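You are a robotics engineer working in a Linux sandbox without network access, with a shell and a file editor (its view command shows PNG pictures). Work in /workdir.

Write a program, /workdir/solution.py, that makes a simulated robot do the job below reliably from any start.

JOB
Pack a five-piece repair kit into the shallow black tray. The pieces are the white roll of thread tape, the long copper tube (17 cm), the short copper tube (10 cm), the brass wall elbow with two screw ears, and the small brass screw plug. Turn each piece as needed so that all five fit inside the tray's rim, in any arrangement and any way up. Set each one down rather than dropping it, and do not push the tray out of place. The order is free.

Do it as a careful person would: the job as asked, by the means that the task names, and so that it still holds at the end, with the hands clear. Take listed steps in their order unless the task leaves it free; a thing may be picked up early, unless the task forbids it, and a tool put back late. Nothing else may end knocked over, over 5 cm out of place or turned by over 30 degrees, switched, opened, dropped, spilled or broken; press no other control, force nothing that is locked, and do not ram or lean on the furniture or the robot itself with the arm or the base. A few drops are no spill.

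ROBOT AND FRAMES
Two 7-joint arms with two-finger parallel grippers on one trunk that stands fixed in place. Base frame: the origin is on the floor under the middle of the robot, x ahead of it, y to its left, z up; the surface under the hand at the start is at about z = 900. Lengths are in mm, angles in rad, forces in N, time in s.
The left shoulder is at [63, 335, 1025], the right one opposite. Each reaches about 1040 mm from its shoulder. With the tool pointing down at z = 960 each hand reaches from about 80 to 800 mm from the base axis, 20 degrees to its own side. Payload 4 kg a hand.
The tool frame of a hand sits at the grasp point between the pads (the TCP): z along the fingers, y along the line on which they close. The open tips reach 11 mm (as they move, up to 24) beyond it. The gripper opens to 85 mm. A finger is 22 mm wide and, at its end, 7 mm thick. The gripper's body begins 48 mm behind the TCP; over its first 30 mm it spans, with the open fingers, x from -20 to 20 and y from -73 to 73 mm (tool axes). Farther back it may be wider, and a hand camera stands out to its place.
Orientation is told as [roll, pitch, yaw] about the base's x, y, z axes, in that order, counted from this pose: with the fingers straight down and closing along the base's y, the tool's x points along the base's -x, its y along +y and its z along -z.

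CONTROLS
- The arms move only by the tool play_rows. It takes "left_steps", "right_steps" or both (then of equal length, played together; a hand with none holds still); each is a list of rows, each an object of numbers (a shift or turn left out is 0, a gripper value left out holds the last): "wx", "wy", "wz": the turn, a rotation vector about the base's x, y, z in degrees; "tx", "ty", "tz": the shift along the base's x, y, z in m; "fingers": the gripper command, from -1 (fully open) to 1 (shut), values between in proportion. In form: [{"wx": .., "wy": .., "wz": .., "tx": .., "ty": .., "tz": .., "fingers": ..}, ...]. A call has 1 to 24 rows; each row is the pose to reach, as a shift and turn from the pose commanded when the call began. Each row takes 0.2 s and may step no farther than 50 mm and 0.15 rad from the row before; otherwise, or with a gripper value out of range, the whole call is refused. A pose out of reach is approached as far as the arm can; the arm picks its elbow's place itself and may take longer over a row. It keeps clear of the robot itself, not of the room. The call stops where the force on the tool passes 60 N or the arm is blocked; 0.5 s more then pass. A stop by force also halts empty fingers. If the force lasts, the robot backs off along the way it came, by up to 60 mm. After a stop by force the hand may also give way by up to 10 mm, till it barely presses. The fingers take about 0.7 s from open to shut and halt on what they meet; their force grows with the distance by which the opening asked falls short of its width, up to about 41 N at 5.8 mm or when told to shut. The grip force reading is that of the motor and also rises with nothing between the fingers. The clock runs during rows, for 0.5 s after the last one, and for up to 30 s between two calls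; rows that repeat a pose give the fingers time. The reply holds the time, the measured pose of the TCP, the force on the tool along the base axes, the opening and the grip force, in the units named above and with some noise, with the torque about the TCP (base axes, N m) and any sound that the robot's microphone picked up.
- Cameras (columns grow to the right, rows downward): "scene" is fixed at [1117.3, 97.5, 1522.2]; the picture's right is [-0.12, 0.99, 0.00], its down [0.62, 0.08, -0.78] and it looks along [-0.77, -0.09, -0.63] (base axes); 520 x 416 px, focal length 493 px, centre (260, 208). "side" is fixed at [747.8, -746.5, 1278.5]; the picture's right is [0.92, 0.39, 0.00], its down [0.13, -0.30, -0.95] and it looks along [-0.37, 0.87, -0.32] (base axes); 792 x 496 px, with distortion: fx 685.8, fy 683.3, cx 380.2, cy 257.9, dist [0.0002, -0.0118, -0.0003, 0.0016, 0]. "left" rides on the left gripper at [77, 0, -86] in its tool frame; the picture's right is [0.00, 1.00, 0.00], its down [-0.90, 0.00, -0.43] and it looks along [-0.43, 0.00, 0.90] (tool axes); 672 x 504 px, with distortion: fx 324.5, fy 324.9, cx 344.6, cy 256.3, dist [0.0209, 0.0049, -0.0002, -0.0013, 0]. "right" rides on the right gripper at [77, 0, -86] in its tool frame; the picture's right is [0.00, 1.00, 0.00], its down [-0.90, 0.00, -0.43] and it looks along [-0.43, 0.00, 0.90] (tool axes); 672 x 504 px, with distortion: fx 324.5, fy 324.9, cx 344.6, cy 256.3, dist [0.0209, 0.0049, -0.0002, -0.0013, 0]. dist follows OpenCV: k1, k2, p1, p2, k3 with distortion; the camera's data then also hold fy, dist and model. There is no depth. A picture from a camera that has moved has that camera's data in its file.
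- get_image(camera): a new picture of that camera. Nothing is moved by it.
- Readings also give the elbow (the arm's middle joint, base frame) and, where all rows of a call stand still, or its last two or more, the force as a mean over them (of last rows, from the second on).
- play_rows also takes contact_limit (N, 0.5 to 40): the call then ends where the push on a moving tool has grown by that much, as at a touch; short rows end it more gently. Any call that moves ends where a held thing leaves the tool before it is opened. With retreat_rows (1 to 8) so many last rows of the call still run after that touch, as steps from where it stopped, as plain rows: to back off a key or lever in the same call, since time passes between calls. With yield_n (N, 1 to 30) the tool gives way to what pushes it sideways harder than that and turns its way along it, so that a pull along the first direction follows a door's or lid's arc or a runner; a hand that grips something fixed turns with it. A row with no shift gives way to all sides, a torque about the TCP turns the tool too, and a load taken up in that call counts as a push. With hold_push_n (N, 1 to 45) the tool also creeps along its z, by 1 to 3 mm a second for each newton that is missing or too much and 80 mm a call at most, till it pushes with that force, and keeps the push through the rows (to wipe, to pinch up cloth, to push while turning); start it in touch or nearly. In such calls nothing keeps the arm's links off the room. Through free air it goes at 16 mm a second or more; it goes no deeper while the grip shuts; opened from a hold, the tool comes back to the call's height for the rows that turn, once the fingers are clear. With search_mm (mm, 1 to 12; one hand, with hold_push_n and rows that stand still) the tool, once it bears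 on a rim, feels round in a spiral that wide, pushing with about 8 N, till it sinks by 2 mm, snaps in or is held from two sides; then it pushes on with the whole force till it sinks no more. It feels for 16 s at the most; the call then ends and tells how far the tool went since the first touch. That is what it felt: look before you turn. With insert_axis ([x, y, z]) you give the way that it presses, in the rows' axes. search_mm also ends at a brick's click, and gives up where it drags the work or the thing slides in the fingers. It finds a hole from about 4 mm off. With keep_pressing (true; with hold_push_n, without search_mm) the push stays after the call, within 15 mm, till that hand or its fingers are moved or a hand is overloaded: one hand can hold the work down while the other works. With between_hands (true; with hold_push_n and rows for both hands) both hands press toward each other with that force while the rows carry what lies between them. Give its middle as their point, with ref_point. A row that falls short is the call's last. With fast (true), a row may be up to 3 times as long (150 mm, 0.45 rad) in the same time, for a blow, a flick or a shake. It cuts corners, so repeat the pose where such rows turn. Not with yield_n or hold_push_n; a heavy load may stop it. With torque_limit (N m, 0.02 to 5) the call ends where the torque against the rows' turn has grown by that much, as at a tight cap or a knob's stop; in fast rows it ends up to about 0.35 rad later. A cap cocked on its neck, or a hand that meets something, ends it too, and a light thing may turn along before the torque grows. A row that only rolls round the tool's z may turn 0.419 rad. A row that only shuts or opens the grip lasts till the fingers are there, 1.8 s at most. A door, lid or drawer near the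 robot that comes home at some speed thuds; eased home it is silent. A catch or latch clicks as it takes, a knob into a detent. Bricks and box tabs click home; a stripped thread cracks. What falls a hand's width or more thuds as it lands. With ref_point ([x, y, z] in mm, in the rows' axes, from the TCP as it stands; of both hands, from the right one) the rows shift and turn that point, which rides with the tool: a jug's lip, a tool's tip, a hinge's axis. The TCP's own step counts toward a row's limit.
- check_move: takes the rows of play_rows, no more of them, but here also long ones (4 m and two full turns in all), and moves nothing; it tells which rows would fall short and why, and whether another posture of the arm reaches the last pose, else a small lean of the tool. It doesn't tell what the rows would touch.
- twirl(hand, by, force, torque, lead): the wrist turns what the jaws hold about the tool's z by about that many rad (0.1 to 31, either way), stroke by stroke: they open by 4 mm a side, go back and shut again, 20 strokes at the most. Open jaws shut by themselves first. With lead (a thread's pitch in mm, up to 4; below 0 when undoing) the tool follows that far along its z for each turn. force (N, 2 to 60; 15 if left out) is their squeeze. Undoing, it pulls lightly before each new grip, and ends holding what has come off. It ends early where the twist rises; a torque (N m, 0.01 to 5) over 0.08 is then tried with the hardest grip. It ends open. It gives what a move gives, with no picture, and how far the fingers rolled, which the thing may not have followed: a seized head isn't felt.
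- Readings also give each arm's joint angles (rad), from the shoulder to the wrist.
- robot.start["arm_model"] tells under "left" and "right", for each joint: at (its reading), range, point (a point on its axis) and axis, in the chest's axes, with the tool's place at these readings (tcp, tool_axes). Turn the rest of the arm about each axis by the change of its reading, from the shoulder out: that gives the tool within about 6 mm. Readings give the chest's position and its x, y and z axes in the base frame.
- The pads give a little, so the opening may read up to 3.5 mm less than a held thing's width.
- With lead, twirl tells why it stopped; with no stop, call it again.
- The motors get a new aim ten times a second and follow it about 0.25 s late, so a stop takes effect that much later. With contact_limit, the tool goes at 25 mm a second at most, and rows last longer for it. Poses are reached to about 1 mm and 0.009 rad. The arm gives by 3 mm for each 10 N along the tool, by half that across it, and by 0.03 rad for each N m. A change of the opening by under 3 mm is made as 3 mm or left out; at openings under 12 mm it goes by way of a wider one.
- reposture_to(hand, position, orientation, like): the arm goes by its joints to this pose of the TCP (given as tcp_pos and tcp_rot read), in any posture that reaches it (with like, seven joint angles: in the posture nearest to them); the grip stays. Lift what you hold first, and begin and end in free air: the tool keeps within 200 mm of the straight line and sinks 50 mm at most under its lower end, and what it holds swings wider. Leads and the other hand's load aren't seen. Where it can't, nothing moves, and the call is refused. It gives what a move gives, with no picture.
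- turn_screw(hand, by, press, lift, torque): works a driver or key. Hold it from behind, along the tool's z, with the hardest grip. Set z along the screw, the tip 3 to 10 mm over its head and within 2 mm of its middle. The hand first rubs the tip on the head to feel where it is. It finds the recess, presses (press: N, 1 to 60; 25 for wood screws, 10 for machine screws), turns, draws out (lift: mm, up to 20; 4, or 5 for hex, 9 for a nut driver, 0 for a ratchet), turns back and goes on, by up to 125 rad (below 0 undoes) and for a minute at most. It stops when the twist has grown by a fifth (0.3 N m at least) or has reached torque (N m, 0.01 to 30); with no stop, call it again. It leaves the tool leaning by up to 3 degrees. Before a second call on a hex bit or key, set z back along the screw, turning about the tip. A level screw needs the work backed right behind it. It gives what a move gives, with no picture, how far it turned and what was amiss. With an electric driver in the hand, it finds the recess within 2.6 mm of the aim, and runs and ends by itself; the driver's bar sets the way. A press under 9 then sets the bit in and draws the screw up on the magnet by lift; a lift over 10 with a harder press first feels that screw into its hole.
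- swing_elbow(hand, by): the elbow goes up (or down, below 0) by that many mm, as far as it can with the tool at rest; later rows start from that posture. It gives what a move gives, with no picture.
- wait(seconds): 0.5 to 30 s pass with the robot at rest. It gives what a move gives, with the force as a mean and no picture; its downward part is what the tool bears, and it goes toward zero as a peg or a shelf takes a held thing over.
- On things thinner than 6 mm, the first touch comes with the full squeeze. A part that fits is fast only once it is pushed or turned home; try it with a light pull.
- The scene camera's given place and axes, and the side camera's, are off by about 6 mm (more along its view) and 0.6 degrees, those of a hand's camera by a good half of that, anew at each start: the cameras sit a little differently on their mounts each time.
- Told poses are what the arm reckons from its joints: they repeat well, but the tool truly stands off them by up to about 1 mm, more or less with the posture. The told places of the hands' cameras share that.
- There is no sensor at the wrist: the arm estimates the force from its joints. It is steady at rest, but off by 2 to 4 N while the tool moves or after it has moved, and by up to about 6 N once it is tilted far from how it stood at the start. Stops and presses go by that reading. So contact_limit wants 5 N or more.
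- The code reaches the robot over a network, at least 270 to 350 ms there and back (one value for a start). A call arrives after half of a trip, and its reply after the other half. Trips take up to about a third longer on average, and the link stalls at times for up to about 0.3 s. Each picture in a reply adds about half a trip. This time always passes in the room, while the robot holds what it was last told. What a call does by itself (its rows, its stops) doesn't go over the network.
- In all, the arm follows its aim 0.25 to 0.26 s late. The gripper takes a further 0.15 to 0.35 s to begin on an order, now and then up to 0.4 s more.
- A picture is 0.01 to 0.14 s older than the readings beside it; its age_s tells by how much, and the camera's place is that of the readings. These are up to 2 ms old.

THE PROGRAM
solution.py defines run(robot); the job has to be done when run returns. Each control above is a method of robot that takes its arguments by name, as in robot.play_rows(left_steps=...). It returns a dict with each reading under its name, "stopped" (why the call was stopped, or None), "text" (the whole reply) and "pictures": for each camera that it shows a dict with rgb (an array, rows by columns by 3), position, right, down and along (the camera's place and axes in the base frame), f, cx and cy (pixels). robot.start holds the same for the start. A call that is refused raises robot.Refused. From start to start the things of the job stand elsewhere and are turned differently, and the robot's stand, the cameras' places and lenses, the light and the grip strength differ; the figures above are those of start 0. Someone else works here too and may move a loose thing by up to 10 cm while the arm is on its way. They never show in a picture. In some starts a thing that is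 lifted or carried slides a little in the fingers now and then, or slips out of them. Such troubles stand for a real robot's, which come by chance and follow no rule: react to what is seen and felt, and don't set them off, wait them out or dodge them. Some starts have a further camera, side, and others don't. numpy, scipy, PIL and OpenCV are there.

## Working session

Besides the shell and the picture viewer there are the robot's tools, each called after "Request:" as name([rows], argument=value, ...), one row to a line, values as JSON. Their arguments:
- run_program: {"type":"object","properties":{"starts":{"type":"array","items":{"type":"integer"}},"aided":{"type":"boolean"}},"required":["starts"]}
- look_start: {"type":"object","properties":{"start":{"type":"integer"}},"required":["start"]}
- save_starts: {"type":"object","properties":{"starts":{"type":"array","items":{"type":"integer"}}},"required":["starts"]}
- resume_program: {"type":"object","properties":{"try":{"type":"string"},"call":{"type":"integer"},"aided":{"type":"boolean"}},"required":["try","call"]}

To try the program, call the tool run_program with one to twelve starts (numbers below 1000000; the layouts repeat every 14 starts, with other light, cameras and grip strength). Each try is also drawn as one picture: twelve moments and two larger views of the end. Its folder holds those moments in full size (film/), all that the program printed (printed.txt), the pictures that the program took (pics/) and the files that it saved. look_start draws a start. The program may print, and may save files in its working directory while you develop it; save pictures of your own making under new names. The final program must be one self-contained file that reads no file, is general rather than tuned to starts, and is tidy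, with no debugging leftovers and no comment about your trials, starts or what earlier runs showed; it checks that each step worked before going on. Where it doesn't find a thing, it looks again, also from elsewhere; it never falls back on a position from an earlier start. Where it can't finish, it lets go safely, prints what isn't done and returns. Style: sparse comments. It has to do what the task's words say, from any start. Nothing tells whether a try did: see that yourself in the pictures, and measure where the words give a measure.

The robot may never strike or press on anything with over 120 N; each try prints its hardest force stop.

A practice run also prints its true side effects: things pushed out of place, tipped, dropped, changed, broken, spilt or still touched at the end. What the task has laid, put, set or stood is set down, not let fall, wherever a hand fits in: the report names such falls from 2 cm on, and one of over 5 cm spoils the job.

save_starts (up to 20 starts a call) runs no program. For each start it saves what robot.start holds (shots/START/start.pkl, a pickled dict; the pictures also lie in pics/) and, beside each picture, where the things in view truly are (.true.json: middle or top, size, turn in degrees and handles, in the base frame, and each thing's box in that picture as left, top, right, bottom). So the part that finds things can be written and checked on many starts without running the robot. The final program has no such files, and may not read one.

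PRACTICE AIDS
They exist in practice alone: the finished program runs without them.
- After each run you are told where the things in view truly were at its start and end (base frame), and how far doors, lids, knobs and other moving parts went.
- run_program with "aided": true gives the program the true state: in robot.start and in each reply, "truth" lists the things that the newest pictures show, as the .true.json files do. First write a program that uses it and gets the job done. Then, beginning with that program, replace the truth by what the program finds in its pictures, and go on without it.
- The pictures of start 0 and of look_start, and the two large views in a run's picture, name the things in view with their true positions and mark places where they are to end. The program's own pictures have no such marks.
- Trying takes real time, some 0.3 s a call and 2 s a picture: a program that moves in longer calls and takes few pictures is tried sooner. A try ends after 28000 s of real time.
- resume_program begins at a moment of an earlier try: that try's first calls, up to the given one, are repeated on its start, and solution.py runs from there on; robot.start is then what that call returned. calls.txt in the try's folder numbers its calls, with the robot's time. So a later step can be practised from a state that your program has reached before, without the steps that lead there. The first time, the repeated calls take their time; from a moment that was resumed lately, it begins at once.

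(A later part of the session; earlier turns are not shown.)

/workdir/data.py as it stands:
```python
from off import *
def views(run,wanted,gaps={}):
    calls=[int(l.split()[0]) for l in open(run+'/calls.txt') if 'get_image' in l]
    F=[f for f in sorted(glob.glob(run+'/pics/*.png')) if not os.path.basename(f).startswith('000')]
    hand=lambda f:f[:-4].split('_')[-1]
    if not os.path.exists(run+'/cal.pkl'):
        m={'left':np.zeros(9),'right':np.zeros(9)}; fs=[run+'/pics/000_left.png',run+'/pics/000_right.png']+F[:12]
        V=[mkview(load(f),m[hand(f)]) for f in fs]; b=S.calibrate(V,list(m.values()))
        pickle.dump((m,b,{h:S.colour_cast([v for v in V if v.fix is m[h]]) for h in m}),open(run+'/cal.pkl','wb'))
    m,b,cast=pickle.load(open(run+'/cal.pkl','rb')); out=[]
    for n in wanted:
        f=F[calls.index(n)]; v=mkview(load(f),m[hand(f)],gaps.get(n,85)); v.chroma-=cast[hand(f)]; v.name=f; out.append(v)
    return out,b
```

Request:
run_program(starts=[120,121,122,123,124,125,126], aided=true)

```text
start 120: the program ran to its end; ended at 326 s after 186 calls; force stops 0; side effects: none; picture: runs/021_start120/film.png
truly, at the start (base frame, mm): roll of thread tape middle [515.0, 87.0, 907.0], turned 52.0 degrees; tube tray top [442.0, -132.0, 904.0], turned 56.0 degrees; long copper tube middle [383.0, 129.0, 908.0], turned 66.0 degrees; short copper tube middle [519.0, 370.0, 908.0], turned 21.0 degrees; hex brass wall elbow middle [482.0, 193.0, 916.0], turned -140.0 degrees; brass test plug middle [491.0, -294.0, 913.0], turned 86.0 degrees; tube tray middle [442.0, -132.0, 911.0], turned 56.0 degrees; sanding block middle [430.0, -380.0, 915.0], turned -85.0 degrees; scale power key middle [685.0, 120.0, 947.0],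 slid to -0.0 (shut 0.0, open 2.0); tare key middle [685.0, 75.0, 947.0], slid to -0.0 (shut 0.0, open 2.0); new copper end cap middle [650.0, -131.0, 911.0], turned 110.0 degrees; sample key middle [685.0, 28.0, 947.0], slid to -0.0 (shut 0.0, open 2.0); hand cup brush middle [545.0, -393.0, 912.0], turned 82.0 degrees; new copper end cap middle [670.0, -146.0, 911.0], turned -90.0 degrees; tin of end caps middle [670.0, -125.0, 925.0], turned -90.0 degrees; new copper end cap middle [670.0, -125.0, 911.0], turned 160.0 degrees
truly, at the end (base frame, mm): roll of thread tape middle [490.0, -110.0, 911.0], turned 21.0 degrees; tube tray top [442.0, -132.0, 904.0], turned 56.0 degrees; long copper tube middle [434.0, -129.0, 912.0], turned 56.0 degrees; short copper tube middle [442.0, -84.0, 912.0], turned 56.0 degrees; hex brass wall elbow middle [434.0, -200.0, 920.0], turned -124.0 degrees; brass test plug middle [372.0, -159.0, 917.0], turned -164.0 degrees; vice jaw middle [354.0, -720.0, 970.0], slid to 0.0 (shut 0.0, open 80.0); vice screw bar middle [280.0, -720.0, 946.0], turned to 0.0 degrees (shut 0.0, open 200.0); sanding block middle [430.0, -380.0, 915.0], turned -85.0 degrees; batch card middle [560.0, -520.0, 900.0], turned 0.0 degrees; hand cup brush middle [545.0, -393.0, 912.0], turned 82.0 degrees; copper coupling middle [639.0, 497.0, 909.0], turned -113.0 degrees; copper coupling middle [657.0, 491.0, 909.0], turned -111.0 degrees; copper coupling middle [651.0, 462.0, 909.0], turned -67.0 degrees; rubber stamp middle [680.0, -590.0, 939.0], turned -90.0 degrees; copper coupling middle [675.0, 484.0, 909.0], turned -112.0 degrees
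truly, parts that move: scale power key slides from 0 (shut) to 2 (open) mm: -0 at the start, -0 to -0 on the way, -0 at the end; tare key slides from 0 (shut) to 2 (open) mm: -0 at the start, -0 to -0 on the way, -0 at the end; sample key slides from 0 (shut) to 2 (open) mm: -0 at the start, -0 to -0 on the way, -0 at the end; brusher spindle brush turns from 0 (shut) to 360 (open) degrees: 0 at the start, 0 to 0 on the way, 0 at the end; brusher switch turns from -11 (shut) to 11 (open) degrees: -11 at the start, -11 to -11 on the way, -11 at the end; vice jaw slides from 0 (shut) to 80 (open) mm: 0 at the start, 0 to 0 on the way, 0 at the end; vice screw bar turns from 0 (shut) to 200 (open) degrees: 0 at the start, 0 to 0 on the way, 0 at the end
All five pieces are in the tray.

start 121: the program ran to its end; ended at 365 s after 210 calls; force stops 0; side effects: none; picture: runs/021_start121/film.png
truly, at the start (base frame, mm): roll of thread tape middle [520.0, 28.0, 907.0], turned 13.0 degrees; tube tray top [486.0, -135.0, 904.0], turned -10.0 degrees; long copper tube middle [382.0, 144.0, 908.0], turned -87.0 degrees; short copper tube middle [506.0, 469.0, 908.0], turned -57.0 degrees; hex brass wall elbow middle [498.0, 215.0, 916.0], turned 98.0 degrees; brass test plug middle [575.0, -288.0, 913.0], turned 178.0 degrees; tube tray middle [486.0, -135.0, 911.0], turned -10.0 degrees; sanding block middle [430.0, -380.0, 915.0], turned -85.0 degrees; scale power key middle [685.0, 120.0, 947.0], slid to -0.0 (shut 0.0, open 2.0); hand cup brush middle [545.0, -393.0, 912.0], turned 82.0 degrees; tare key middle [685.0, 75.0, 947.0], slid to -0.0 (shut 0.0, open 2.0); new copper end cap middle [650.0, -131.0, 911.0], turned 110.0 degrees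; new copper end cap middle [670.0, -146.0, 911.0], turned -90.0 degrees; new copper end cap middle [658.0, -109.0, 911.0], turned 60.0 degrees; sample key middle [685.0, 28.0, 947.0], slid to -0.0 (shut 0.0, open 2.0); tin of end caps middle [670.0, -125.0, 925.0], turned -90.0 degrees
truly, at the end (base frame, mm): roll of thread tape middle [436.0, -154.0, 911.0], turned -74.0 degrees; tube tray top [486.0, -135.0, 904.0], turned -10.0 degrees; long copper tube middle [495.0, -127.0, 912.0], turned 170.0 degrees; short copper tube middle [454.0, -100.0, 912.0], turned 170.0 degrees; hex brass wall elbow middle [540.0, -176.0, 920.0], turned -10.0 degrees; brass test plug middle [554.0, -105.0, 917.0], turned -148.0 degrees; vice jaw middle [354.0, -720.0, 970.0], slid to 0.0 (shut 0.0, open 80.0); vice screw bar middle [280.0, -720.0, 946.0], turned to 0.0 degrees (shut 0.0, open 200.0); sanding block middle [430.0, -380.0, 915.0], turned -85.0 degrees; batch card middle [560.0, -520.0, 900.0], turned 0.0 degrees; hand cup brush middle [545.0, -393.0, 912.0], turned 82.0 degrees; copper coupling middle [639.0, 497.0, 909.0], turned -113.0 degrees; copper coupling middle [660.0, 520.0, 909.0], turned -109.0 degrees; copper coupling middle [657.0, 491.0, 909.0], turned -111.0 degrees; copper coupling middle [651.0, 462.0, 909.0], turned -67.0 degrees; copper slip coupling middle [668.0, 547.0, 909.0], turned -110.0 degrees
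truly, parts that move: scale power key slides from 0 (shut) to 2 (open) mm: -0 at the start, -0 to -0 on the way, -0 at the end; tare key slides from 0 (shut) to 2 (open) mm: -0 at the start, -0 to -0 on the way, -0 at the end; sample key slides from 0 (shut) to 2 (open) mm: -0 at the start, -0 to -0 on the way, -0 at the end; brusher spindle brush turns from 0 (shut) to 360 (open) degrees: 0 at the start, 0 to 0 on the way, 0 at the end; brusher switch turns from -11 (shut) to 11 (open) degrees: -11 at the start, -11 to -11 on the way, -11 at the end; vice jaw slides from 0 (shut) to 80 (open) mm: 0 at the start, 0 to 0 on the way, 0 at the end; vice screw bar turns from 0 (shut) to 200 (open) degrees: 0 at the start, 0 to 0 on the way, 0 at the end
elbow: it is no longer where it was seen
All five pieces are in the tray.

start 122: the program ran to its end; ended at 317 s after 187 calls; force stops 0; side effects: none; picture: runs/021_start122/film.png
truly, at the start (base frame, mm): roll of thread tape middle [539.0, 21.0, 907.0], turned 56.0 degrees; tube tray top [486.0, -178.0, 904.0], turned -2.0 degrees; long copper tube middle [530.0, -68.0, 908.0], turned 14.0 degrees; short copper tube middle [536.0, 370.0, 908.0], turned 114.0 degrees; hex brass wall elbow middle [591.0, 119.0, 916.0], turned -165.0 degrees; brass test plug middle [658.0, -279.0, 913.0], turned 121.0 degrees; tube tray middle [486.0, -178.0, 911.0], turned -2.0 degrees; scale power key middle [735.0, 70.0, 947.0], slid to -0.0 (shut 0.0, open 2.0); sanding block middle [480.0, -430.0, 915.0], turned -85.0 degrees; tare key middle [735.0, 25.0, 947.0], slid to -0.0 (shut 0.0, open 2.0); sample key middle [735.0, -22.0, 947.0], slid to -0.0 (shut 0.0, open 2.0); copper coupling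 middle [725.0, 356.0, 909.0], turned -90.0 degrees; hand cup brush middle [595.0, -443.0, 912.0], turned 82.0 degrees; copper coupling middle [761.0, 306.0, 909.0], turned -93.0 degrees; copper coupling middle [723.0, 379.0, 909.0], turned 178.0 degrees; copper coupling middle [747.0, 352.0, 909.0], turned -71.0 degrees
truly, at the end (base frame, mm): roll of thread tape middle [439.0, -204.0, 911.0], turned 55.0 degrees; tube tray top [486.0, -178.0, 904.0], turned -2.0 degrees; long copper tube middle [488.0, -168.0, 912.0], turned -3.0 degrees; short copper tube middle [446.0, -146.0, 912.0], turned -2.0 degrees; hex brass wall elbow middle [547.0, -211.0, 920.0], turned 178.0 degrees; brass test plug middle [548.0, -141.0, 917.0], turned -145.0 degrees; vice jaw middle [404.0, -770.0, 970.0], slid to 0.0 (shut 0.0, open 80.0); vice screw bar middle [330.0, -770.0, 946.0], turned to 0.0 degrees (shut 0.0, open 200.0); sanding block middle [480.0, -430.0, 915.0], turned -85.0 degrees; hand cup brush middle [595.0, -443.0, 912.0], turned 82.0 degrees; batch card middle [610.0, -570.0, 900.0], turned 0.0 degrees; copper coupling middle [689.0, 447.0, 909.0], turned -113.0 degrees
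truly, parts that move: scale power key slides from 0 (shut) to 2 (open) mm: -0 at the start, -0 to -0 on the way, -0 at the end; tare key slides from 0 (shut) to 2 (open) mm: -0 at the start, -0 to -0 on the way, -0 at the end; sample key slides from 0 (shut) to 2 (open) mm: -0 at the start, -0 to -0 on the way, -0 at the end; brusher spindle brush turns from 0 (shut) to 360 (open) degrees: 0 at the start, 0 to 0 on the way, 0 at the end; vice jaw slides from 0 (shut) to 80 (open) mm: 0 at the start, 0 to 0 on the way, 0 at the end; vice screw bar turns from 0 (shut) to 200 (open) degrees: 0 at the start, 0 to 0 on the way, 0 at the end
tape: it is no longer where it was seen
All five pieces are in the tray.

start 123: the program ran to its end; ended at 321 s after 179 calls; force stops 0; side effects: none; picture: runs/021_start123/film.png
truly, at the start (base frame, mm): roll of thread tape middle [570.0, 69.0, 907.0], turned -130.0 degrees; tube tray top [492.0, -212.0, 904.0], turned 1.0 degrees; long copper tube middle [484.0, 62.0, 908.0], turned 94.0 degrees; short copper tube middle [564.0, 426.0, 908.0], turned 70.0 degrees; hex brass wall elbow middle [564.0, 142.0, 916.0], turned 177.0 degrees; brass test plug middle [770.0, -169.0, 913.0], turned -3.0 degrees; scale power key middle [685.0, 120.0, 947.0], slid to -0.0 (shut 0.0, open 2.0); tare key middle [685.0, 75.0, 947.0], slid to -0.0 (shut 0.0, open 2.0); sample key middle [685.0, 28.0, 947.0], slid to -0.0 (shut 0.0, open 2.0); tube tray middle [492.0, -212.0, 911.0], turned 1.0 degrees; sanding block middle [430.0, -380.0, 915.0], turned -85.0 degrees; copper coupling middle [710.0, 356.0, 909.0], turned -93.0 degrees; new copper end cap middle [658.0, -108.0, 911.0], turned 60.0 degrees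; copper coupling middle [675.0, 406.0, 909.0], turned -90.0 degrees; new copper end cap middle [651.0, -131.0, 911.0], turned 110.0 degrees; new copper end cap middle [682.0, -108.0, 911.0], turned 10.0 degrees
truly, at the end (base frame, mm): roll of thread tape middle [447.0, -241.0, 911.0], turned -17.0 degrees; tube tray top [492.0, -212.0, 904.0], turned 1.0 degrees; long copper tube middle [497.0, -203.0, 912.0], turned -179.0 degrees; short copper tube middle [451.0, -183.0, 912.0], turned -179.0 degrees; hex brass wall elbow middle [552.0, -242.0, 920.0], turned -179.0 degrees; brass test plug middle [553.0, -171.0, 917.0], turned 124.0 degrees; vice jaw middle [355.0, -720.0, 970.0], slid to 0.0 (shut 0.0, open 80.0); vice screw bar middle [280.0, -720.0, 946.0], turned to 0.0 degrees (shut 0.0, open 200.0); sanding block middle [430.0, -380.0, 915.0], turned -85.0 degrees; hand cup brush middle [545.0, -393.0, 912.0], turned 82.0 degrees; copper coupling middle [639.0, 497.0, 909.0], turned -113.0 degrees; copper coupling middle [660.0, 520.0, 909.0], turned -109.0 degrees; copper coupling middle [657.0, 491.0, 909.0], turned -111.0 degrees; copper coupling middle [651.0, 462.0, 909.0], turned -67.0 degrees; copper slip coupling middle [668.0, 547.0, 909.0], turned -110.0 degrees; copper coupling middle [675.0, 484.0, 909.0], turned -112.0 degrees
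truly, parts that move: scale power key slides from 0 (shut) to 2 (open) mm: -0 at the start, -0 to -0 on the way, -0 at the end; tare key slides from 0 (shut) to 2 (open) mm: -0 at the start, -0 to -0 on the way, -0 at the end; sample key slides from 0 (shut) to 2 (open) mm: -0 at the start, -0 to -0 on the way, -0 at the end; brusher spindle brush turns from 0 (shut) to 360 (open) degrees: 0 at the start, 0 to 0 on the way, 0 at the end; brusher switch turns from -11 (shut) to 11 (open) degrees: -11 at the start, -11 to -11 on the way, -11 at the end; vice jaw slides from 0 (shut) to 80 (open) mm: 0 at the start, 0 to 0 on the way, 0 at the end; vice screw bar turns from 0 (shut) to 200 (open) degrees: 0 at the start, 0 to 0 on the way, 0 at the end
All five pieces are in the tray.

start 124: the program ran to its end; ended at 401 s after 226 calls; force stops 0; side effects: none; picture: runs/021_start124/film.png
truly, at the start (base frame, mm): roll of thread tape middle [571.0, 40.0, 907.0], turned -170.0 degrees; tube tray top [511.0, -116.0, 904.0], turned -14.0 degrees; long copper tube middle [465.0, 101.0, 908.0], turned -75.0 degrees; short copper tube middle [421.0, 246.0, 908.0], turned -7.0 degrees; hex brass wall elbow middle [556.0, 199.0, 916.0], turned 22.0 degrees; brass test plug middle [681.0, -256.0, 913.0], turned 36.0 degrees; sanding block middle [430.0, -380.0, 915.0], turned -85.0 degrees; tube tray middle [511.0, -116.0, 911.0], turned -14.0 degrees; scale power key middle [685.0, 120.0, 947.0], slid to -0.0 (shut 0.0, open 2.0); tare key middle [685.0, 75.0, 947.0], slid to -0.0 (shut 0.0, open 2.0); sample key middle [685.0, 28.0, 947.0], slid to -0.0 (shut 0.0, open 2.0); hand cup brush middle [545.0, -393.0, 912.0], turned 82.0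 degrees; new copper end cap middle [650.0, -131.0, 911.0], turned 110.0 degrees; new copper end cap middle [670.0, -146.0, 911.0], turned -90.0 degrees; new copper end cap middle [658.0, -109.0, 911.0], turned 60.0 degrees; tin of end caps middle [670.0, -125.0, 925.0], turned -90.0 degrees
truly, at the end (base frame, mm): roll of thread tape middle [460.0, -131.0, 911.0], turned 69.0 degrees; tube tray top [511.0, -116.0, 904.0], turned -14.0 degrees; long copper tube middle [516.0, -108.0, 912.0], turned -14.0 degrees; short copper tube middle [478.0, -78.0, 912.0], turned -15.0 degrees; hex brass wall elbow middle [561.0, -160.0, 920.0], turned 16.0 degrees; brass test plug middle [581.0, -93.0, 917.0], turned -155.0 degrees; vice jaw middle [354.0, -720.0, 970.0], slid to 0.0 (shut 0.0, open 80.0); vice screw bar middle [280.0, -720.0, 946.0], turned to 0.0 degrees (shut 0.0, open 200.0); sanding block middle [430.0, -380.0, 915.0], turned -85.0 degrees; hand cup brush middle [545.0, -393.0, 912.0], turned 82.0 degrees; copper coupling middle [639.0, 497.0, 909.0], turned -113.0 degrees; copper coupling middle [660.0, 520.0, 909.0], turned -109.0 degrees; copper coupling middle [657.0, 491.0, 909.0], turned -111.0 degrees; copper coupling middle [651.0, 462.0, 909.0], turned -67.0 degrees; copper slip coupling middle [668.0, 547.0, 909.0], turned -110.0 degrees; copper coupling middle [675.0, 484.0, 909.0], turned -112.0 degrees
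truly, parts that move: scale power key slides from 0 (shut) to 2 (open) mm: -0 at the start, -0 to -0 on the way, -0 at the end; tare key slides from 0 (shut) to 2 (open) mm: -0 at the start, -0 to -0 on the way, -0 at the end; sample key slides from 0 (shut) to 2 (open) mm: -0 at the start, -0 to -0 on the way, -0 at the end; brusher spindle brush turns from 0 (shut) to 360 (open) degrees: 0 at the start, 0 to 0 on the way, 0 at the end; brusher switch turns from -11 (shut) to 11 (open) degrees: -11 at the start, -11 to -11 on the way, -11 at the end; vice jaw slides from 0 (shut) to 80 (open) mm: 0 at the start, 0 to 0 on the way, 0 at the end; vice screw bar turns from 0 (shut) to 200 (open) degrees: 0 at the start, 0 to 0 on the way, 0 at the end
long tube: there is no room to set it down
All five pieces are in the tray.

start 125: the program ran to its end; ended at 474 s after 262 calls; force stops 0; side effects: none; picture: runs/021_start125/film.png
truly, at the start (base frame, mm): roll of thread tape middle [358.0, 222.0, 907.0], turned 12.0 degrees; tube tray top [385.0, -127.0, 904.0], turned -46.0 degrees; long copper tube middle [350.0, 86.0, 908.0], turned 52.0 degrees; short copper tube middle [477.0, 510.0, 908.0], turned -47.0 degrees; hex brass wall elbow middle [464.0, 196.0, 916.0], turned 30.0 degrees; brass test plug middle [615.0, -384.0, 913.0], turned 50.0 degrees; tube tray middle [385.0, -127.0, 911.0], turned -46.0 degrees; scale power key middle [635.0, 170.0, 947.0], slid to -0.0 (shut 0.0, open 2.0); tare key middle [635.0, 125.0, 947.0], slid to -0.0 (shut 0.0, open 2.0); sanding block middle [380.0, -330.0, 915.0], turned -85.0 degrees; sample key middle [635.0, 78.0, 947.0], slid to -0.0 (shut 0.0, open 2.0); new copper end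 cap middle [601.0, -81.0, 911.0], turned 110.0 degrees; new copper end cap middle [608.0, -58.0, 911.0], turned 60.0 degrees; tin of end caps middle [620.0, -75.0, 925.0], turned -90.0 degrees; new copper end cap middle [620.0, -96.0, 911.0], turned -90.0 degrees; new copper end cap middle [620.0, -75.0, 911.0], turned 160.0 degrees
truly, at the end (base frame, mm): roll of thread tape middle [333.0, -113.0, 911.0], turned 119.0 degrees; tube tray top [384.0, -126.0, 904.0], turned -46.0 degrees; long copper tube middle [395.0, -122.0, 912.0], turned 135.0 degrees; short copper tube middle [373.0, -73.0, 912.0], turned -46.0 degrees; hex brass wall elbow middle [404.0, -191.0, 920.0], turned -46.0 degrees; brass test plug middle [456.0, -142.0, 917.0], turned 91.0 degrees; vice jaw middle [305.0, -670.0, 970.0], slid to 0.0 (shut 0.0, open 80.0); vice screw bar middle [230.0, -670.0, 946.0], turned to 0.0 degrees (shut 0.0, open 200.0); batch card middle [510.0, -470.0, 900.0], turned 0.0 degrees; sanding block middle [380.0, -330.0, 915.0], turned -85.0 degrees; hand cup brush middle [495.0, -343.0, 912.0], turned 82.0 degrees; copper coupling middle [589.0, 547.0, 909.0], turned -113.0 degrees; copper coupling middle [601.0, 512.0, 909.0], turned -67.0 degrees; copper coupling middle [607.0, 541.0, 909.0], turned -111.0 degrees; copper coupling middle [610.0, 570.0, 909.0], turned -109.0 degrees; rubber stamp middle [630.0, -540.0, 939.0], turned -90.0 degrees
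truly, parts that move: scale power key slides from 0 (shut) to 2 (open) mm: -0 at the start, -0 to -0 on the way, -0 at the end; tare key slides from 0 (shut) to 2 (open) mm: -0 at the start, -0 to -0 on the way, -0 at the end; sample key slides from 0 (shut) to 2 (open) mm: -0 at the start, -0 to -0 on the way, -0 at the end; brusher spindle brush turns from 0 (shut) to 360 (open) degrees: 0 at the start, 0 to 0 on the way, 0 at the end; brusher switch turns from -11 (shut) to 11 (open) degrees: -11 at the start, -11 to -11 on the way, -11 at the end; vice jaw slides from 0 (shut) to 80 (open) mm: 0 at the start, 0 to 0 on the way, 0 at the end; vice screw bar turns from 0 (shut) to 200 (open) degrees: 0 at the start, 0 to 0 on the way, 0 at the end
tape: it is no longer where it was seen
long tube: there is no room to set it down
long tube: there is no room to set it down
All five pieces are in the tray.

start 126: the program ran to its end; ended at 314 s after 178 calls; force stops 0; side effects: none; picture: runs/021_start126/film.png
truly, at the start (base frame, mm): roll of thread tape middle [571.0, -41.0, 907.0], turned 173.0 degrees; tube tray top [400.0, -178.0, 904.0], turned -86.0 degrees; long copper tube middle [389.0, 95.0, 908.0], turned 77.0 degrees; short copper tube middle [579.0, 223.0, 908.0], turned -168.0 degrees; hex brass wall elbow middle [552.0, 158.0, 916.0], turned -172.0 degrees; brass test plug middle [753.0, -146.0, 913.0], turned 65.0 degrees; tube tray middle [400.0, -178.0, 911.0], turned -86.0 degrees; sanding block middle [430.0, -430.0, 915.0], turned -85.0 degrees; scale power key middle [685.0, 70.0, 947.0], slid to -0.0 (shut 0.0, open 2.0); tare key middle [685.0, 25.0, 947.0], slid to -0.0 (shut 0.0, open 2.0); sample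 key middle [685.0, -22.0, 947.0], slid to -0.0 (shut 0.0, open 2.0); new copper end cap middle [650.0, -181.0, 911.0], turned 110.0 degrees; new copper end cap middle [658.0, -159.0, 911.0], turned 60.0 degrees; tin of end caps middle [670.0, -175.0, 925.0], turned -90.0 degrees; new copper end cap middle [670.0, -175.0, 911.0], turned 160.0 degrees
truly, at the end (base frame, mm): roll of thread tape middle [424.0, -131.0, 911.0], turned 178.0 degrees; tube tray top [400.0, -178.0, 904.0], turned -86.0 degrees; long copper tube middle [390.0, -183.0, 912.0], turned -86.0 degrees; short copper tube middle [369.0, -139.0, 912.0], turned 94.0 degrees; hex brass wall elbow middle [435.0, -236.0, 920.0], turned -86.0 degrees; brass test plug middle [367.0, -243.0, 917.0], turned 32.0 degrees; vice jaw middle [354.0, -770.0, 970.0], slid to 0.0 (shut 0.0, open 80.0); sanding block middle [430.0, -430.0, 915.0], turned -85.0 degrees; vice screw bar middle [280.0, -770.0, 946.0], turned to 0.0 degrees (shut 0.0, open 200.0); hand cup brush middle [545.0, -443.0, 912.0], turned 82.0 degrees; batch card middle [560.0, -570.0, 900.0], turned 0.0 degrees; copper coupling middle [639.0, 447.0, 909.0], turned -113.0 degrees; copper coupling middle [660.0, 470.0, 909.0], turned -109.0 degrees; copper slip coupling middle [668.0, 497.0, 909.0], turned -110.0 degrees; rubber stamp middle [680.0, -640.0, 939.0], turned -90.0 degrees; copper coupling middle [657.0, 441.0, 909.0], turned -111.0 degrees
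truly, parts that move: scale power key slides from 0 (shut) to 2 (open) mm: -0 at the start, -0 to -0 on the way, -0 at the end; tare key slides from 0 (shut) to 2 (open) mm: -0 at the start, -0 to -0 on the way, -0 at the end; sample key slides from 0 (shut) to 2 (open) mm: -0 at the start, -0 to -0 on the way, -0 at the end; brusher spindle brush turns from 0 (shut) to 360 (open) degrees: 0 at the start, 0 to 0 on the way, 0 at the end; brusher switch turns from -11 (shut) to 11 (open) degrees: -11 at the start, -11 to -11 on the way, -11 at the end; vice jaw slides from 0 (shut) to 80 (open) mm: 0 at the start, 0 to 0 on the way, 0 at the end; vice screw bar turns from 0 (shut) to 200 (open) degrees: 0 at the start, 0 to 0 on the way, 0 at the end
All five pieces are in the tray.
```

```bash
cd /workdir && cat lg.sh; grep -n "" runs/021_start124/log.txt | cut -c1-260 | tail -50
```

```text
#!/bin/bash
# lg.sh run from to [pattern]
awk -v a=$2 -v b=$3 '{n=substr($1,2)+0; if(n>=a&&n<=b)print}' runs/$1/log.txt | grep -E "${4:-.}" | sed -E 's/ t[0-9]+\]/]/; s/ +/ /g' | cut -c1-${W:-200}
31:[105 t186] confirm q0.95 vis1.00  err[ 0.1 -0.2  0.7] tilt0
32:[106 t188] took gap 19.5 held [-0.6  0.5 17.4] rel [-0.4 -0.  16.5]
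33:[111 t199] in hand cov0.98->0.98 [-0.6  0.5 17.4] rel [ 0.6  0.2 16.6] gap 19.5  err[0.1 1.3 0.8] tilt0
34:[111 t199] tray c1.23 vis0.62 [0.2 0.4]  err[-0.4  0.4  0.7] tilt0
35:[112 t204] felt left 8.1 [580.9 -92.3 933.6] y-4.96 p0.00 touch [0.1 0.5 0.6] j [-2.2 -1.2 -1.5  1.1 -1.2  1.8 -1.6]
36:[120 t212] seen tray c1.67; tape q0.93 uv[45.2 26.7]; elbow q0.95 uv[-57.7  28.1]; plug q0.88 uv[-61.9 -40.2]
37:[120 t212] == short tube try 1
38:[128 t225] seen tray c0.00; long tube q0.94 [465.  99. 909.]; short tube q0.96 [421. 246. 909.]
39:[128 t225] plan left [420.6 246.  927.7] y3.02 p0.00 w15.9 open28 off0 m30.9 -> slot_goal [478.5 -78.4 931.7] y2.89 p0.00  err[-0.4 -0.1  0.7] tilt0
40:[131 t230] confirm q0.95 vis1.00  err[-1.3 -0.3  0.7] tilt0
41:[132 t234] felt left -0.2 [419.6 246.2 927.5] y3.02 p0.00 None [-0.5  0.7  0.5] j [-2.5 -0.3 -2.5  1.9 -0.2  0.9  0.2]
42:[133 t234] confirm q0.89 vis1.00  err[-2.3 -0.2  0.7] tilt0
43:[134 t236] took gap 15.5 held [-0.8  0.1 19. ] rel [ 1.4 -0.1 19.7]
44:[139 t244] in hand cov0.92->0.93 [-0.8  0.1 19. ] rel [ 1.7  0.8 19. ] gap 15.5  err[-2.3  1.3  0. ] tilt0
45:[139 t244] tray c1.94 vis0.50 [-0.3 -1.1]  err[-0.9 -0.8  0.7] tilt0
46:[140 t248] felt left 8.2 [479.  -79.1 932. ] y2.88 p0.00 touch [1.6 0.1 1.8] j [-2.2 -0.8 -2.6  1.1 -0.4  1.3 -0.2]
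47:[148 t256] seen tray c1.60; short tube q0.93 uv[ 38.8 -27.8]; tape q0.92 uv[45.3 26.7]; elbow q0.95 uv[-57.8  28.3]; plug q0.84 uv[-62.1 -40.3]
48:[148 t256] == long tube try 1
49:[153 t262] seen tray c0.87; long tube q0.96 [465. 101. 909.]; short tube q0.83 uv[ 38.2 -24.7]
50:[153 t262] PRINT long tube: there is no room to set it down
51:[153 t262] == short tube try 2
52:[158 t270] seen tray c1.62; short tube q0.92 uv[ 38.3 -27.8]; tape q0.91 uv[44.7 26.3]; elbow q0.95 uv[-57.9  28.2]; plug q0.91 uv[-62.5 -39.8]
53:[158 t270] plan right [456.5 -73.1 931.7] y-3.40 p0.00 w15.9 open28 off25 m22.5 -> slot_goal [503.1 -84.1 931.7] y-0.25 p0.00  err[0.7 0.4 0.7] tilt0
54:[164 t283] confirm q0.94 vis1.00  err[-0.8  0.1  0.7] tilt0
55:[165 t287] felt left 0.4 [455.4 -74.3 932. ] y-3.41 p-0.00 None [ 0.5 -0.1  0.7] j [ 0.   0.7 -0.9  1.6  0.5  1.2 -1.3]
56:[166 t287] confirm q0.92 vis1.00  err[-0.6  0.2  0.7] tilt0
57:[167 t289] took gap 15.5 held [24.7 -0.1 19.4] rel [25.6  0.2 20.1]
58:[172 t299] in hand cov0.95->0.96 [24.7 -0.1 19.4] rel [25.7 -0.5 21. ] gap 15.5  err[1.  0.1 1.6] tilt1
59:[172 t299] tray c1.98 vis0.61 [-0.5  0.7]  err[-0.6  0.7  0.7] tilt0
60:[176 t308] in hand cov0.93->0.94 [24.7 -0.1 19.4] rel [25.3  0.5 20.7] gap 15.5  err[-0.4  0.8  1.2] tilt1
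61:[176 t308] tray c2.08 vis0.52 [ 0.1 -0.5]  err[-0.5  0.2  0.7] tilt0
62:[180 t317] in hand cov0.95->0.97 [24.7 -0.1 19.4] rel [25.3 -1.1 21.2] gap 15.5  err[0.8 0.9 1.7] tilt1
63:[180 t317] tray c1.92 vis0.60 [0.  0.3]  err[-0.5  0.5  0.7] tilt0
64:[184 t326] in hand cov0.87->0.92 [24.7 -0.1 19.4] rel [24.6  1.1 21.1] gap 15.5  err[0.4 1.2 1.7] tilt1
65:[184 t326] tray c2.05 vis0.52 [-0.3 -0.4]  err[-0.8  0.1  0.7] tilt0
66:[185 t331] felt left 8.1 [453.6 -71.4 932.3] y-3.39 p-0.00 touch [ 0.2  1.5 -0.6] j [ 0.   0.7 -0.9  1.6  0.6  1.2 -1.3]
67:[193 t339] seen tray c1.73; short tube q0.93 uv[ 40.5 -28.5]; tape q0.93 uv[45.1 26.6]; elbow q0.95 uv[-57.4  28.2]; plug q0.86 uv[-61.9 -39.7]
68:[193 t339] == long tube try 3
69:[201 t354] seen tray c0.72; long tube q0.96 [465. 101. 909.]
70:[201 t354] plan right [471.   77.  927.7] y-4.46 p0.00 w15.9 open28 off-25 m30.2 -> slot_goal [ 539.2 -113.2  931.7] y-3.39 p0.00  err[-0.4  0.2  0.7] tilt0
71:[207 t368] confirm q0.93 vis1.00  err[-1.   1.4  0.7] tilt0
72:[208 t373] felt left -0.1 [470.7  78.3 927.5] y-4.46 p0.00 None [ 0.4  0.9 -1. ] j [ 0.6  0.8 -0.5  1.2  0.3  1.3 -2.3]
73:[209 t373] confirm q0.90 vis0.86  err[-1.1  2.3  0.7] tilt0
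74:[210 t375] took gap 15.5 held [-25.9  -0.   18.8] rel [-23.4  -0.1  19.5]
75:[214 t381] in hand cov0.92->0.93 [-25.9  -0.   18.8] rel [-24.1   0.7  20.4] gap 15.5  err[-1.5  1.2  1.6] tilt1
76:[214 t381] tray c2.18 vis0.60 [0.4 0.2]  err[-0.1  0.2  0.7] tilt0
77:[215 t386] felt left 7.8 [ 538.9 -113.3  931.4] y-3.39 p-0.00 touch [ 0.9  1.9 -0.2] j [ 0.   0.7 -0.7  1.4  0.5  1.2 -1. ]
78:[223 t394] seen tray c1.72; long tube q0.92 uv[-2.8 -8.6]; short tube q0.91 uv[ 40.7 -28.8]; tape q0.93 uv[45.1 26.7]; elbow q0.95 uv[-57.2  28.3]; plug q0.86 uv[-62.1 -39.9]
79:[226 t401] PRINT All five pieces are in the tray.
80:[226 t401] real 760 cpu 44
```

```bash
cd /workdir && cut -c1-250 runs/021_start125/log.txt | tail -82
```

```text
[58 t99] confirm q0.86 vis1.00  err[1.  0.4 1.1] tilt0
[59 t102] took gap 53.5 held [ 0.1  0.1 15.7] rel [-0.3  0.  15.8]
[64 t114] in hand cov0.88->0.88 [ 0.1  0.1 15.7] rel [-0.4  0.5 16.5] gap 53.5  err[-0.1 -0.6  0.8] tilt0
[64 t114] tray c1.30 vis0.68 [-0.2 -0.3]  err[-0.  -0.3  0.6] tilt0
[65 t119] felt left 7.6 [ 334.6 -113.4  927.5] y0.77 p0.00 touch [-3.3  0.9 -0.6] j [ 0.4  1.1 -1.5  1.4  1.1  1.6  0.6]
[75 t136] seen tray c1.69; tape q0.93 uv[45.  26.9]
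[75 t136] == elbow try 1
[83 t148] seen tray c0.00; elbow q0.96 [463. 197. 915.]
[83 t148] plan left [462.5 197.1 931.5] y2.10 p0.00 w27.7 open40 off0 m32.3 -> slot_goal [ 405.7 -190.4  935.5] y0.77 p0.00  err[-0.2 -1.2  0.3] tilt0
[86 t154] confirm q0.96 vis1.00  err[ 0.1 -1.4  0.3] tilt0
[87 t158] felt left -0.0 [462.3 196.5 931.5] y2.09 p-0.00 None [-0.9 -0.5 -1.1] j [-2.4 -0.5 -2.4  1.7 -0.4  1.1  1.1]
[88 t158] confirm q0.97 vis0.88  err[ 0.4 -1.9  0.3] tilt0
[89 t160] took gap 27.7 held [ 0.3 -0.  17.3] rel [ 1.5  0.3 15.9]
[94 t169] in hand cov0.97->0.97 [ 0.3 -0.  17.3] rel [ 1.3 -0.1 15.6] gap 27.7  err[-1.2 -1.1 -0. ] tilt0
[94 t169] tray c1.27 vis0.57 [ 0.7 -0.7]  err[ 0.4 -0.9  0.6] tilt0
[95 t174] felt left 8.0 [ 406.  -191.3  935.9] y0.76 p0.00 touch [-2.7  0.8  0. ] j [-2.  -0.9 -2.6  0.9 -0.4  1.4  1.7]
[106 t193] seen tray c1.66; tape q0.93 uv[45. 27.]; elbow q0.95 uv[-60.7  28.5]
[106 t193] == plug try 1
[111 t200] seen tray c0.00; plug q0.91 [ 615. -384.  912.]
[111 t200] plan right [ 614.6 -384.3  927.5] y-3.11 p0.00 w18.9 open31 off0 m33.5 -> slot_goal [ 456.6 -144.   931.5] y-2.37 p0.00  err[-0.4 -0.3  0.6] tilt0
[114 t204] confirm q0.93 vis1.00  err[ 0.1 -0.2  0.6] tilt0
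[115 t209] felt left 0.1 [ 615.2 -384.5  927.6] y-3.10 p-0.00 None [-0.6  0.7  1.2] j [-0.4  0.7 -0.5  1.2  0.4  1.2 -0.1]
[116 t209] confirm q0.94 vis1.00  err[-0.3  0.1  0.6] tilt0
[117 t212] took gap 19.5 held [-0.4 -0.2 15.8] rel [-0.1 -0.5 14.8]
[121 t218] in hand cov0.92->0.92 [-0.4 -0.2 15.8] rel [ 0.2  0.2 15.1] gap 19.5  err[-0.7 -0.1  0.9] tilt0
[121 t218] tray c0.71 vis0.58 [0.2 0.1]  err[-0.1 -0.3  0.6] tilt0
[122 t223] felt left 8.1 [ 457.3 -144.4  931.9] y-2.37 p0.00 touch [0.1 0.5 2.1] j [-0.1  0.5 -0.8  1.7  0.4  1.1 -0. ]
[130 t232] seen tray c1.74; long tube q0.95 [351.  86. 909.]; tape q0.92 uv[45.1 27.1]; elbow q0.95 uv[-60.6  28.4]; plug q0.83 uv[-62.1 -40.3]
[130 t232] == short tube try 1
[138 t243] seen tray c0.00; short tube q0.95 [477. 510. 909.]
[138 t243] plan left [476.6 509.9 927.6] y2.31 p0.00 w15.9 open28 off0 m30.8 -> slot_goal [377.6 -78.2 931.6] y2.34 p0.00  err[-0.4 -0.2  0.6] tilt0
[141 t248] confirm q0.96 vis1.00  err[-0.6  0.7  0.6] tilt0
[142 t252] felt left 0.1 [476.1 510.9 927.7] y2.31 p0.00 None [-3.3 -0.9 -0.9] j [-3.  -0.7 -2.1  1.6 -0.6  1.2  1.8]
[143 t252] confirm q0.91 vis1.00  err[-1.4  1.1  0.6] tilt0
[144 t254] took gap 15.5 held [-0.7  0.4 19.4] rel [ 1.1 -0.  20. ]
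[149 t266] in hand cov0.92->0.93 [-0.7  0.4 19.4] rel [ 0.1 -0.2 20.2] gap 15.5  err[-1.   0.2  0.8] tilt1
[149 t266] tray c1.90 vis0.49 [0.1 0.2]  err[ 0.  -0.1  0.6] tilt0
[150 t270] felt left 7.7 [377.9 -78.  931.8] y2.34 p0.00 touch [-3.4 -2.2  0.7] j [-1.7 -0.8 -2.   1.4 -0.7  1.4  0.5]
[160 t286] seen tray c1.70; short tube q0.92 uv[ 38.6 -28.5]; tape q0.93 uv[45.2 27. ]; elbow q0.95 uv[-60.7  28.5]; plug q0.82 uv[-62.3 -40.5]
[160 t286] == long tube try 1
[168 t301] seen tray c0.58; long tube q0.96 [350.  85. 909.]; short tube q0.91 uv[ 34.2 -27.9]; tape q0.92 uv[44.8 26.5]
[168 t301] PRINT long tube: there is no room to set it down
[168 t301] == short tube try 2
[176 t318] seen tray c1.82; long tube q0.95 [350.  86. 909.]; short tube q0.92 uv[ 38.7 -28.3]; tape q0.92 uv[45.1 26.8]; elbow q0.95 uv[-60.6  28.4]; plug q0.85 uv[-62.3 -40. ]
[176 t318] plan right [395.2 -97.7 931.6] y-0.80 p0.00 w15.9 open28 off-25 m22.2 -> slot_goal [359.8 -60.3 931.6] y-3.94 p0.00  err[-0.2 -0.7  0.6] tilt0
[179 t325] confirm q0.92 vis1.00  err[ 0.1 -0.2  0.6] tilt0
[180 t329] felt left -0.3 [396.1 -97.2 931.3] y-0.80 p0.01 None [-2.2  0.6  0. ] j [-0.1  0.6 -1.1  1.8  0.6  1.1  1.2]
[181 t329] confirm q0.86 vis1.00  err[-0.3 -0.2  0.6] tilt0
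[182 t331] took gap 15.5 held [25.7 -0.3 18.8] rel [25.6 -0.2 19.4]
[187 t341] in hand cov0.93->0.93 [25.7 -0.3 18.8] rel [25.5 -0.1 20. ] gap 15.5  err[ 0.2 -0.   1.3] tilt1
[187 t341] tray c1.59 vis0.51 [ 0.1 -0.1]  err[-0.4 -0.3  0.6] tilt0
[188 t346] felt left 7.6 [359.1 -59.5 931.1] y-3.95 p0.01 touch [-1.4  2.   0.8] j [ 0.5  0.4 -0.3  1.8  0.1  1.  -1.7]
[196 t355] seen tray c1.72; short tube q0.92 uv[ 40.3 -28.7]; tape q0.93 uv[45.1 26.9]; elbow q0.95 uv[-60.4  28.5]; plug q0.85 uv[-61.8 -40.7]
[196 t355] == long tube try 3
[201 t362] seen tray c0.56; long tube q0.96 [349.  85. 909.]; short tube q0.91 uv[ 36.1 -27.1]; tape q0.93 uv[45.8 26.9]
[201 t362] PRINT long tube: there is no room to set it down
[201 t362] == short tube try 3
[206 t370] seen tray c1.67; short tube q0.92 uv[ 40.8 -28.2]; tape q0.92 uv[45.3 26.4]; elbow q0.96 uv[-60.4  28.3]; plug q0.85 uv[-62.1 -40. ]
[206 t370] plan right [393.7 -96.5 931.6] y-3.95 p0.00 w15.9 open28 off25 m22.5 -> slot_goal [394.8 -96.2 931.6] y-3.94 p0.00  err[-0.4 -0.3  0.6] tilt0
[209 t375] confirm q0.91 vis1.00  err[-2.9  2.9  0.6] tilt0
[210 t379] felt left 0.0 [391.  -93.2 931.6] y-3.95 p0.00 None [0.2 1.3 1.2] j [ 0.4  0.4 -0.3  1.8  0.2  1.  -1.6]
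[211 t379] confirm q0.83 vis0.91  err[-4.5  3.8  0.6] tilt0
[212 t381] took gap 15.5 held [-26.6   0.5  19.2] rel [-20.8  -0.4  19.8]
[216 t385] in hand cov0.89->0.89 [-26.6   0.5  19.2] rel [-21.   -0.6  20.6] gap 15.5  err[-4.8  3.2  1.4] tilt1
[216 t385] tray c1.98 vis0.48 [ 0.  -0.1]  err[-0.2 -0.3  0.6] tilt0
[220 t394] in hand cov0.90->0.90 [-26.6   0.5  19.2] rel [-20.1  -0.   20.4] gap 15.5  err[ 4.8 -4.5  1.1] tilt0
[220 t394] tray c1.25 vis0.37 [-0.5  1.1]  err[-0.7  0.7  0.6] tilt0
[221 t399] felt left 8.0 [358.7 -58.6 932.1] y-0.80 p0.00 touch [-1.3  2.   0. ] j [ 0.   0.6 -1.1  1.8  0.6  1.1  1. ]
[229 t407] seen tray c1.72; short tube q0.91 uv[ 44.7 -29.3]; tape q0.93 uv[45.2 27. ]; elbow q0.96 uv[-60.5  28.5]; plug q0.88 uv[-61.9 -39.1]
[229 t407] == long tube try 5
[237 t422] seen tray c0.62; long tube q0.96 [350.  85. 909.]; short tube q0.92 uv[ 41.8 -27.9]; tape q0.92 uv[45.  26.9]
[237 t422] plan right [334.9  65.4 927.6] y-2.24 p0.00 w15.9 open28 off-25 m30.3 -> slot_goal [ 410.  -139.1  931.6] y-0.80 p0.00  err[ 0.3 -0.9  0.6] tilt0
[243 t438] confirm q0.97 vis0.96  err[-0.1 -0.4  0.6] tilt0
[244 t442] felt left 0.4 [335.1  65.8 928. ] y-2.23 p-0.00 None [-1.7  2.   0.9] j [-1.5 -0.8 -1.9  1.5 -0.8  1.4  0.7]
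[245 t442] confirm q0.81 vis0.89  err[-0.1 -0.3  0.6] tilt0
[246 t444] took gap 15.5 held [25.  -0.2 19.9] rel [25.2 -0.5 20.5]
[250 t450] in hand cov0.93->0.95 [25.  -0.2 19.9] rel [24.4  0.3 20.8] gap 15.5  err[-0.7  0.   0.9] tilt1
[250 t450] tray c1.98 vis0.54 [-0.6  0.5]  err[-0.3  0.6  0.6] tilt0
[251 t455] felt left 7.8 [ 412.1 -140.5  932.5] y-0.80 p0.00 touch [-1.   0.8  0.2] j [-2.  -0.5 -2.1  1.8 -0.5  1.1  2.4]
[259 t465] seen tray c1.80; long tube q0.93 uv[ -5.2 -10.1]; short tube q0.88 uv[ 45. -30.]; tape q0.93 uv[45.1 27. ]; elbow q0.95 uv[-60.7  28.5]; plug q0.87 uv[-61.9 -39.7]
[262 t473] PRINT All five pieces are in the tray.
[262 t473] real 900 cpu 52
```

```bash
cd /workdir && cat t18.py t25.py; ls runs/021_start124/pics | tail -32 | tr '\n' ' '; sed -n 1,40p replay.py
```

```text
from data import *
import sys
def world_at(run,upto,lost=None):
    calls=[int(l.split()[0]) for l in open(run+'/calls.txt') if 'get_image' in l]
    V,b=views(run,calls[:12]); w=S.World(); w.bench=b
    w.take_in([V[k:k+2] for k in range(0,12,2)])
    for l in [l for l in open(run+'/log.txt') if '] seen ' in l][1:]:
        n=int(l[1:].split()[0])
        if n>upto: break
        if n==upto and lost: next(p for p in w.pieces if p.name==lost).found=False
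        V,b=views(run,[calls[calls.index(n)-1],n]); w.take_in([V])
    return w
def picture(w):
    h=w.heights(w.grid); im=cv2.applyColorMap(np.clip(h*1.2,0,255).astype(np.uint8),cv2.COLORMAP_TURBO); im[(h==0)&w.ground()]=(90,90,90); im[(h==0)&~w.ground()]=0
    return cv2.resize(im,None,fx=3,fy=3,interpolation=0)
if __name__=='__main__':
    w=world_at('runs/014_start14',99)
    c=w.cloud; c=c[(c[:,0]<830)&(c[:,0]>650)&(np.abs(c[:,1]+360)<30)&(c[:,2]>980)]
    print(len(c),np.unique((c/10).round()*10,axis=0).astype(int).tolist())
    class R: Refused=RuntimeError; start=pickle.load(open('shots/14/start.pkl','rb'))
    P=S.Packer(R()); P.world=w; arm=P.arms[1]
    S.Arm.aim=property(lambda s:np.array([746.5,-150.7,931,-2.59,0.3])); S.Arm.gap=property(lambda s:19.1)
    plug=w.pieces[4]; w.held=plug; P.held_pose=np.linalg.inv(S.tool_frame(arm.aim))@plug.pose
    aims=P.way(arm,np.array([359.2,-243.3,933.7+36,-3.07,0.3])); print(aims[::2])
    im=picture(w)
    for a in aims: cv2.circle(im,tuple((w.grid.to_cells(a)[::-1]*3).astype(int)),2,(255,255,255),-1)
    cv2.imwrite('pics/m1.png',im[::-1,::-1])
from t18 import *
import inspect,itertools
run,call,name=sys.argv[1],int(sys.argv[2]),sys.argv[3]; st=int(run.split('start')[1]); run='runs/'+run
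if os.path.exists(f'{run}/w{call}.pkl') and len(sys.argv)<5: w=pickle.load(open(f'{run}/w{call}.pkl','rb'))
else: w=world_at(run,call,name); pickle.dump(w,open(f'{run}/w{call}.pkl','wb'))
class R: Refused=RuntimeError; start=pickle.load(open(f'shots/{st%14}/start.pkl','rb'))
P=S.Packer(R()); P.world=w; p=next(p for p in w.pieces if p.name==name); inv=np.linalg.inv(w.tray.pose)
print(p.found,p.leans,p.pose[:3].round(2).tolist(),'uv',(inv@p.pose)[:3,3])
G=S.grips_on(p,p.grip_offsets); print(len(G),[(round(g.closing,2),round(g.width),g.offset,round(g.tips-w.bench),round(g.overlap)) for g in G[:10]])
t=time.time(); K=S.picks_of(p,p.grip_offsets,P.arms,w) or S.picks_of(p,p.spare_offsets,P.arms,w); print('picks',[(k.arm.name,k.aim,k.grip.offset,round(k.merit,1)) for k in K[:5]],round(time.time()-t,1))
t=time.time(); r=S.push_for(p,P.arms,w); print('push',r and (r[0].name,r[1],r[2]),round(time.time()-t,1))
g=S.Grid(p.pose[:2,3]-170,p.pose[:2,3]+170,1.0); h=w.heights(g); im=cv2.applyColorMap(np.clip(np.sqrt(h)*17,0,255).astype(np.uint8),cv2.COLORMAP_TURBO); im[h==0]=90
sp=g.to_world(np.moveaxis(np.indices(g.shape),0,2)); im[(h==0)&~w.ground()[w.grid.index(sp)]]=0
V,b=views(run,[call]); cv2.imwrite('pics/m1.png',np.hstack([V[0].rgb[...,::-1],cv2.resize(im[::-1,::-1],(504,504),interpolation=0)]))
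188_left.json 188_left.png 195_right.json 195_right.png 197_right.json 197_right.png 204_right.json 204_right.png 208_right.json 208_right.png 213_right.json 213_right.png 217_right.json 217_right.png 225_right.json 225_right.png 227_right.json 227_right.png 234_left.json 234_left.png 236_left.json 236_left.png 242_right.json 242_right.png 245_right.json 245_right.png 250_right.json 250_right.png 257_right.json 257_right.png 260_right.json 260_right.png import sys,glob,pickle,os,importlib
from cam import load
class End(BaseException): pass
class Replay:
    replay=True
    class Refused(Exception): pass
    def __init__(s,run,upto=9999):
        s.start,s.rec=pickle.load(open(glob.glob(run+'/**/rec.pkl',recursive=True)[0],'rb')); s.k=0; s.upto=upto
        s.start['pictures']={h:load(f'{run}/pics/000_{h}.png') for h in ('left','right')}
        s.pics=[f for f in sorted(glob.glob(run+'/pics/*.png'),key=lambda f:int(os.path.basename(f).split('_')[0])) if not os.path.basename(f).startswith('000')]; s.n=0
    def nxt(s,name):
        if s.k>=min(len(s.rec),s.upto): raise End
        if name=='get_image':
            while s.k<len(s.rec) and s.rec[s.k][0]!=name: print('  (skipped a move)'); s.k+=1
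        elif s.rec[s.k][0]!=name: print('  (extra move)'); return s.last
        r=dict(s.rec[s.k][2]); s.k+=1
        if name=='play_rows': s.last=r
        return r
    def play_rows(s,**k): return s.nxt('play_rows')
    def get_image(s,camera):
        r=s.nxt('get_image'); s.file=s.pics[s.n]; s.n+=1; r['pictures']={camera:load(s.file)}; return r
def replay(run,upto=9999):
    import solution as S
    r=Replay(run,upto); P=S.Packer(S._Robot(r))
    try: P.pack()
    except End: pass
    return S,P,r
if __name__=='__main__': replay(sys.argv[1],*map(int,sys.argv[2:]))
```

```bash
cd /workdir && cat data.py; cat > t33.py <<'EOF'
from data import *
ims=[]
for run,call in (('021_start124',153),('021_start125',168),('021_start125',209),('021_start125',211)):
    run='runs/'+run
    V,b=views(run,[call]); ims.append(V[0].rgb[...,::-1])
cv2.imwrite('pics/m1.png',np.vstack([np.hstack(ims[:2]),np.hstack(ims[2:])]))
EOF
python3 t33.py
```

```text
from off import *
def views(run,wanted,gaps={}):
    calls=[int(l.split()[0]) for l in open(run+'/calls.txt') if 'get_image' in l]
    F=[f for f in sorted(glob.glob(run+'/pics/*.png')) if not os.path.basename(f).startswith('000')]
    hand=lambda f:f[:-4].split('_')[-1]
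    if not os.path.exists(run+'/cal.pkl'):
        m={'left':np.zeros(9),'right':np.zeros(9)}; fs=[run+'/pics/000_left.png',run+'/pics/000_right.png']+F[:12]
        V=[mkview(load(f),m[hand(f)]) for f in fs]; b=S.calibrate(V,list(m.values()))
        pickle.dump((m,b,{h:S.colour_cast([v for v in V if v.fix is m[h]]) for h in m}),open(run+'/cal.pkl','wb'))
    m,b,cast=pickle.load(open(run+'/cal.pkl','rb')); out=[]
    for n in wanted:
        f=F[calls.index(n)]; v=mkview(load(f),m[hand(f)],gaps.get(n,85)); v.chroma-=cast[hand(f)]; v.name=f; out.append(v)
    return out,b
```

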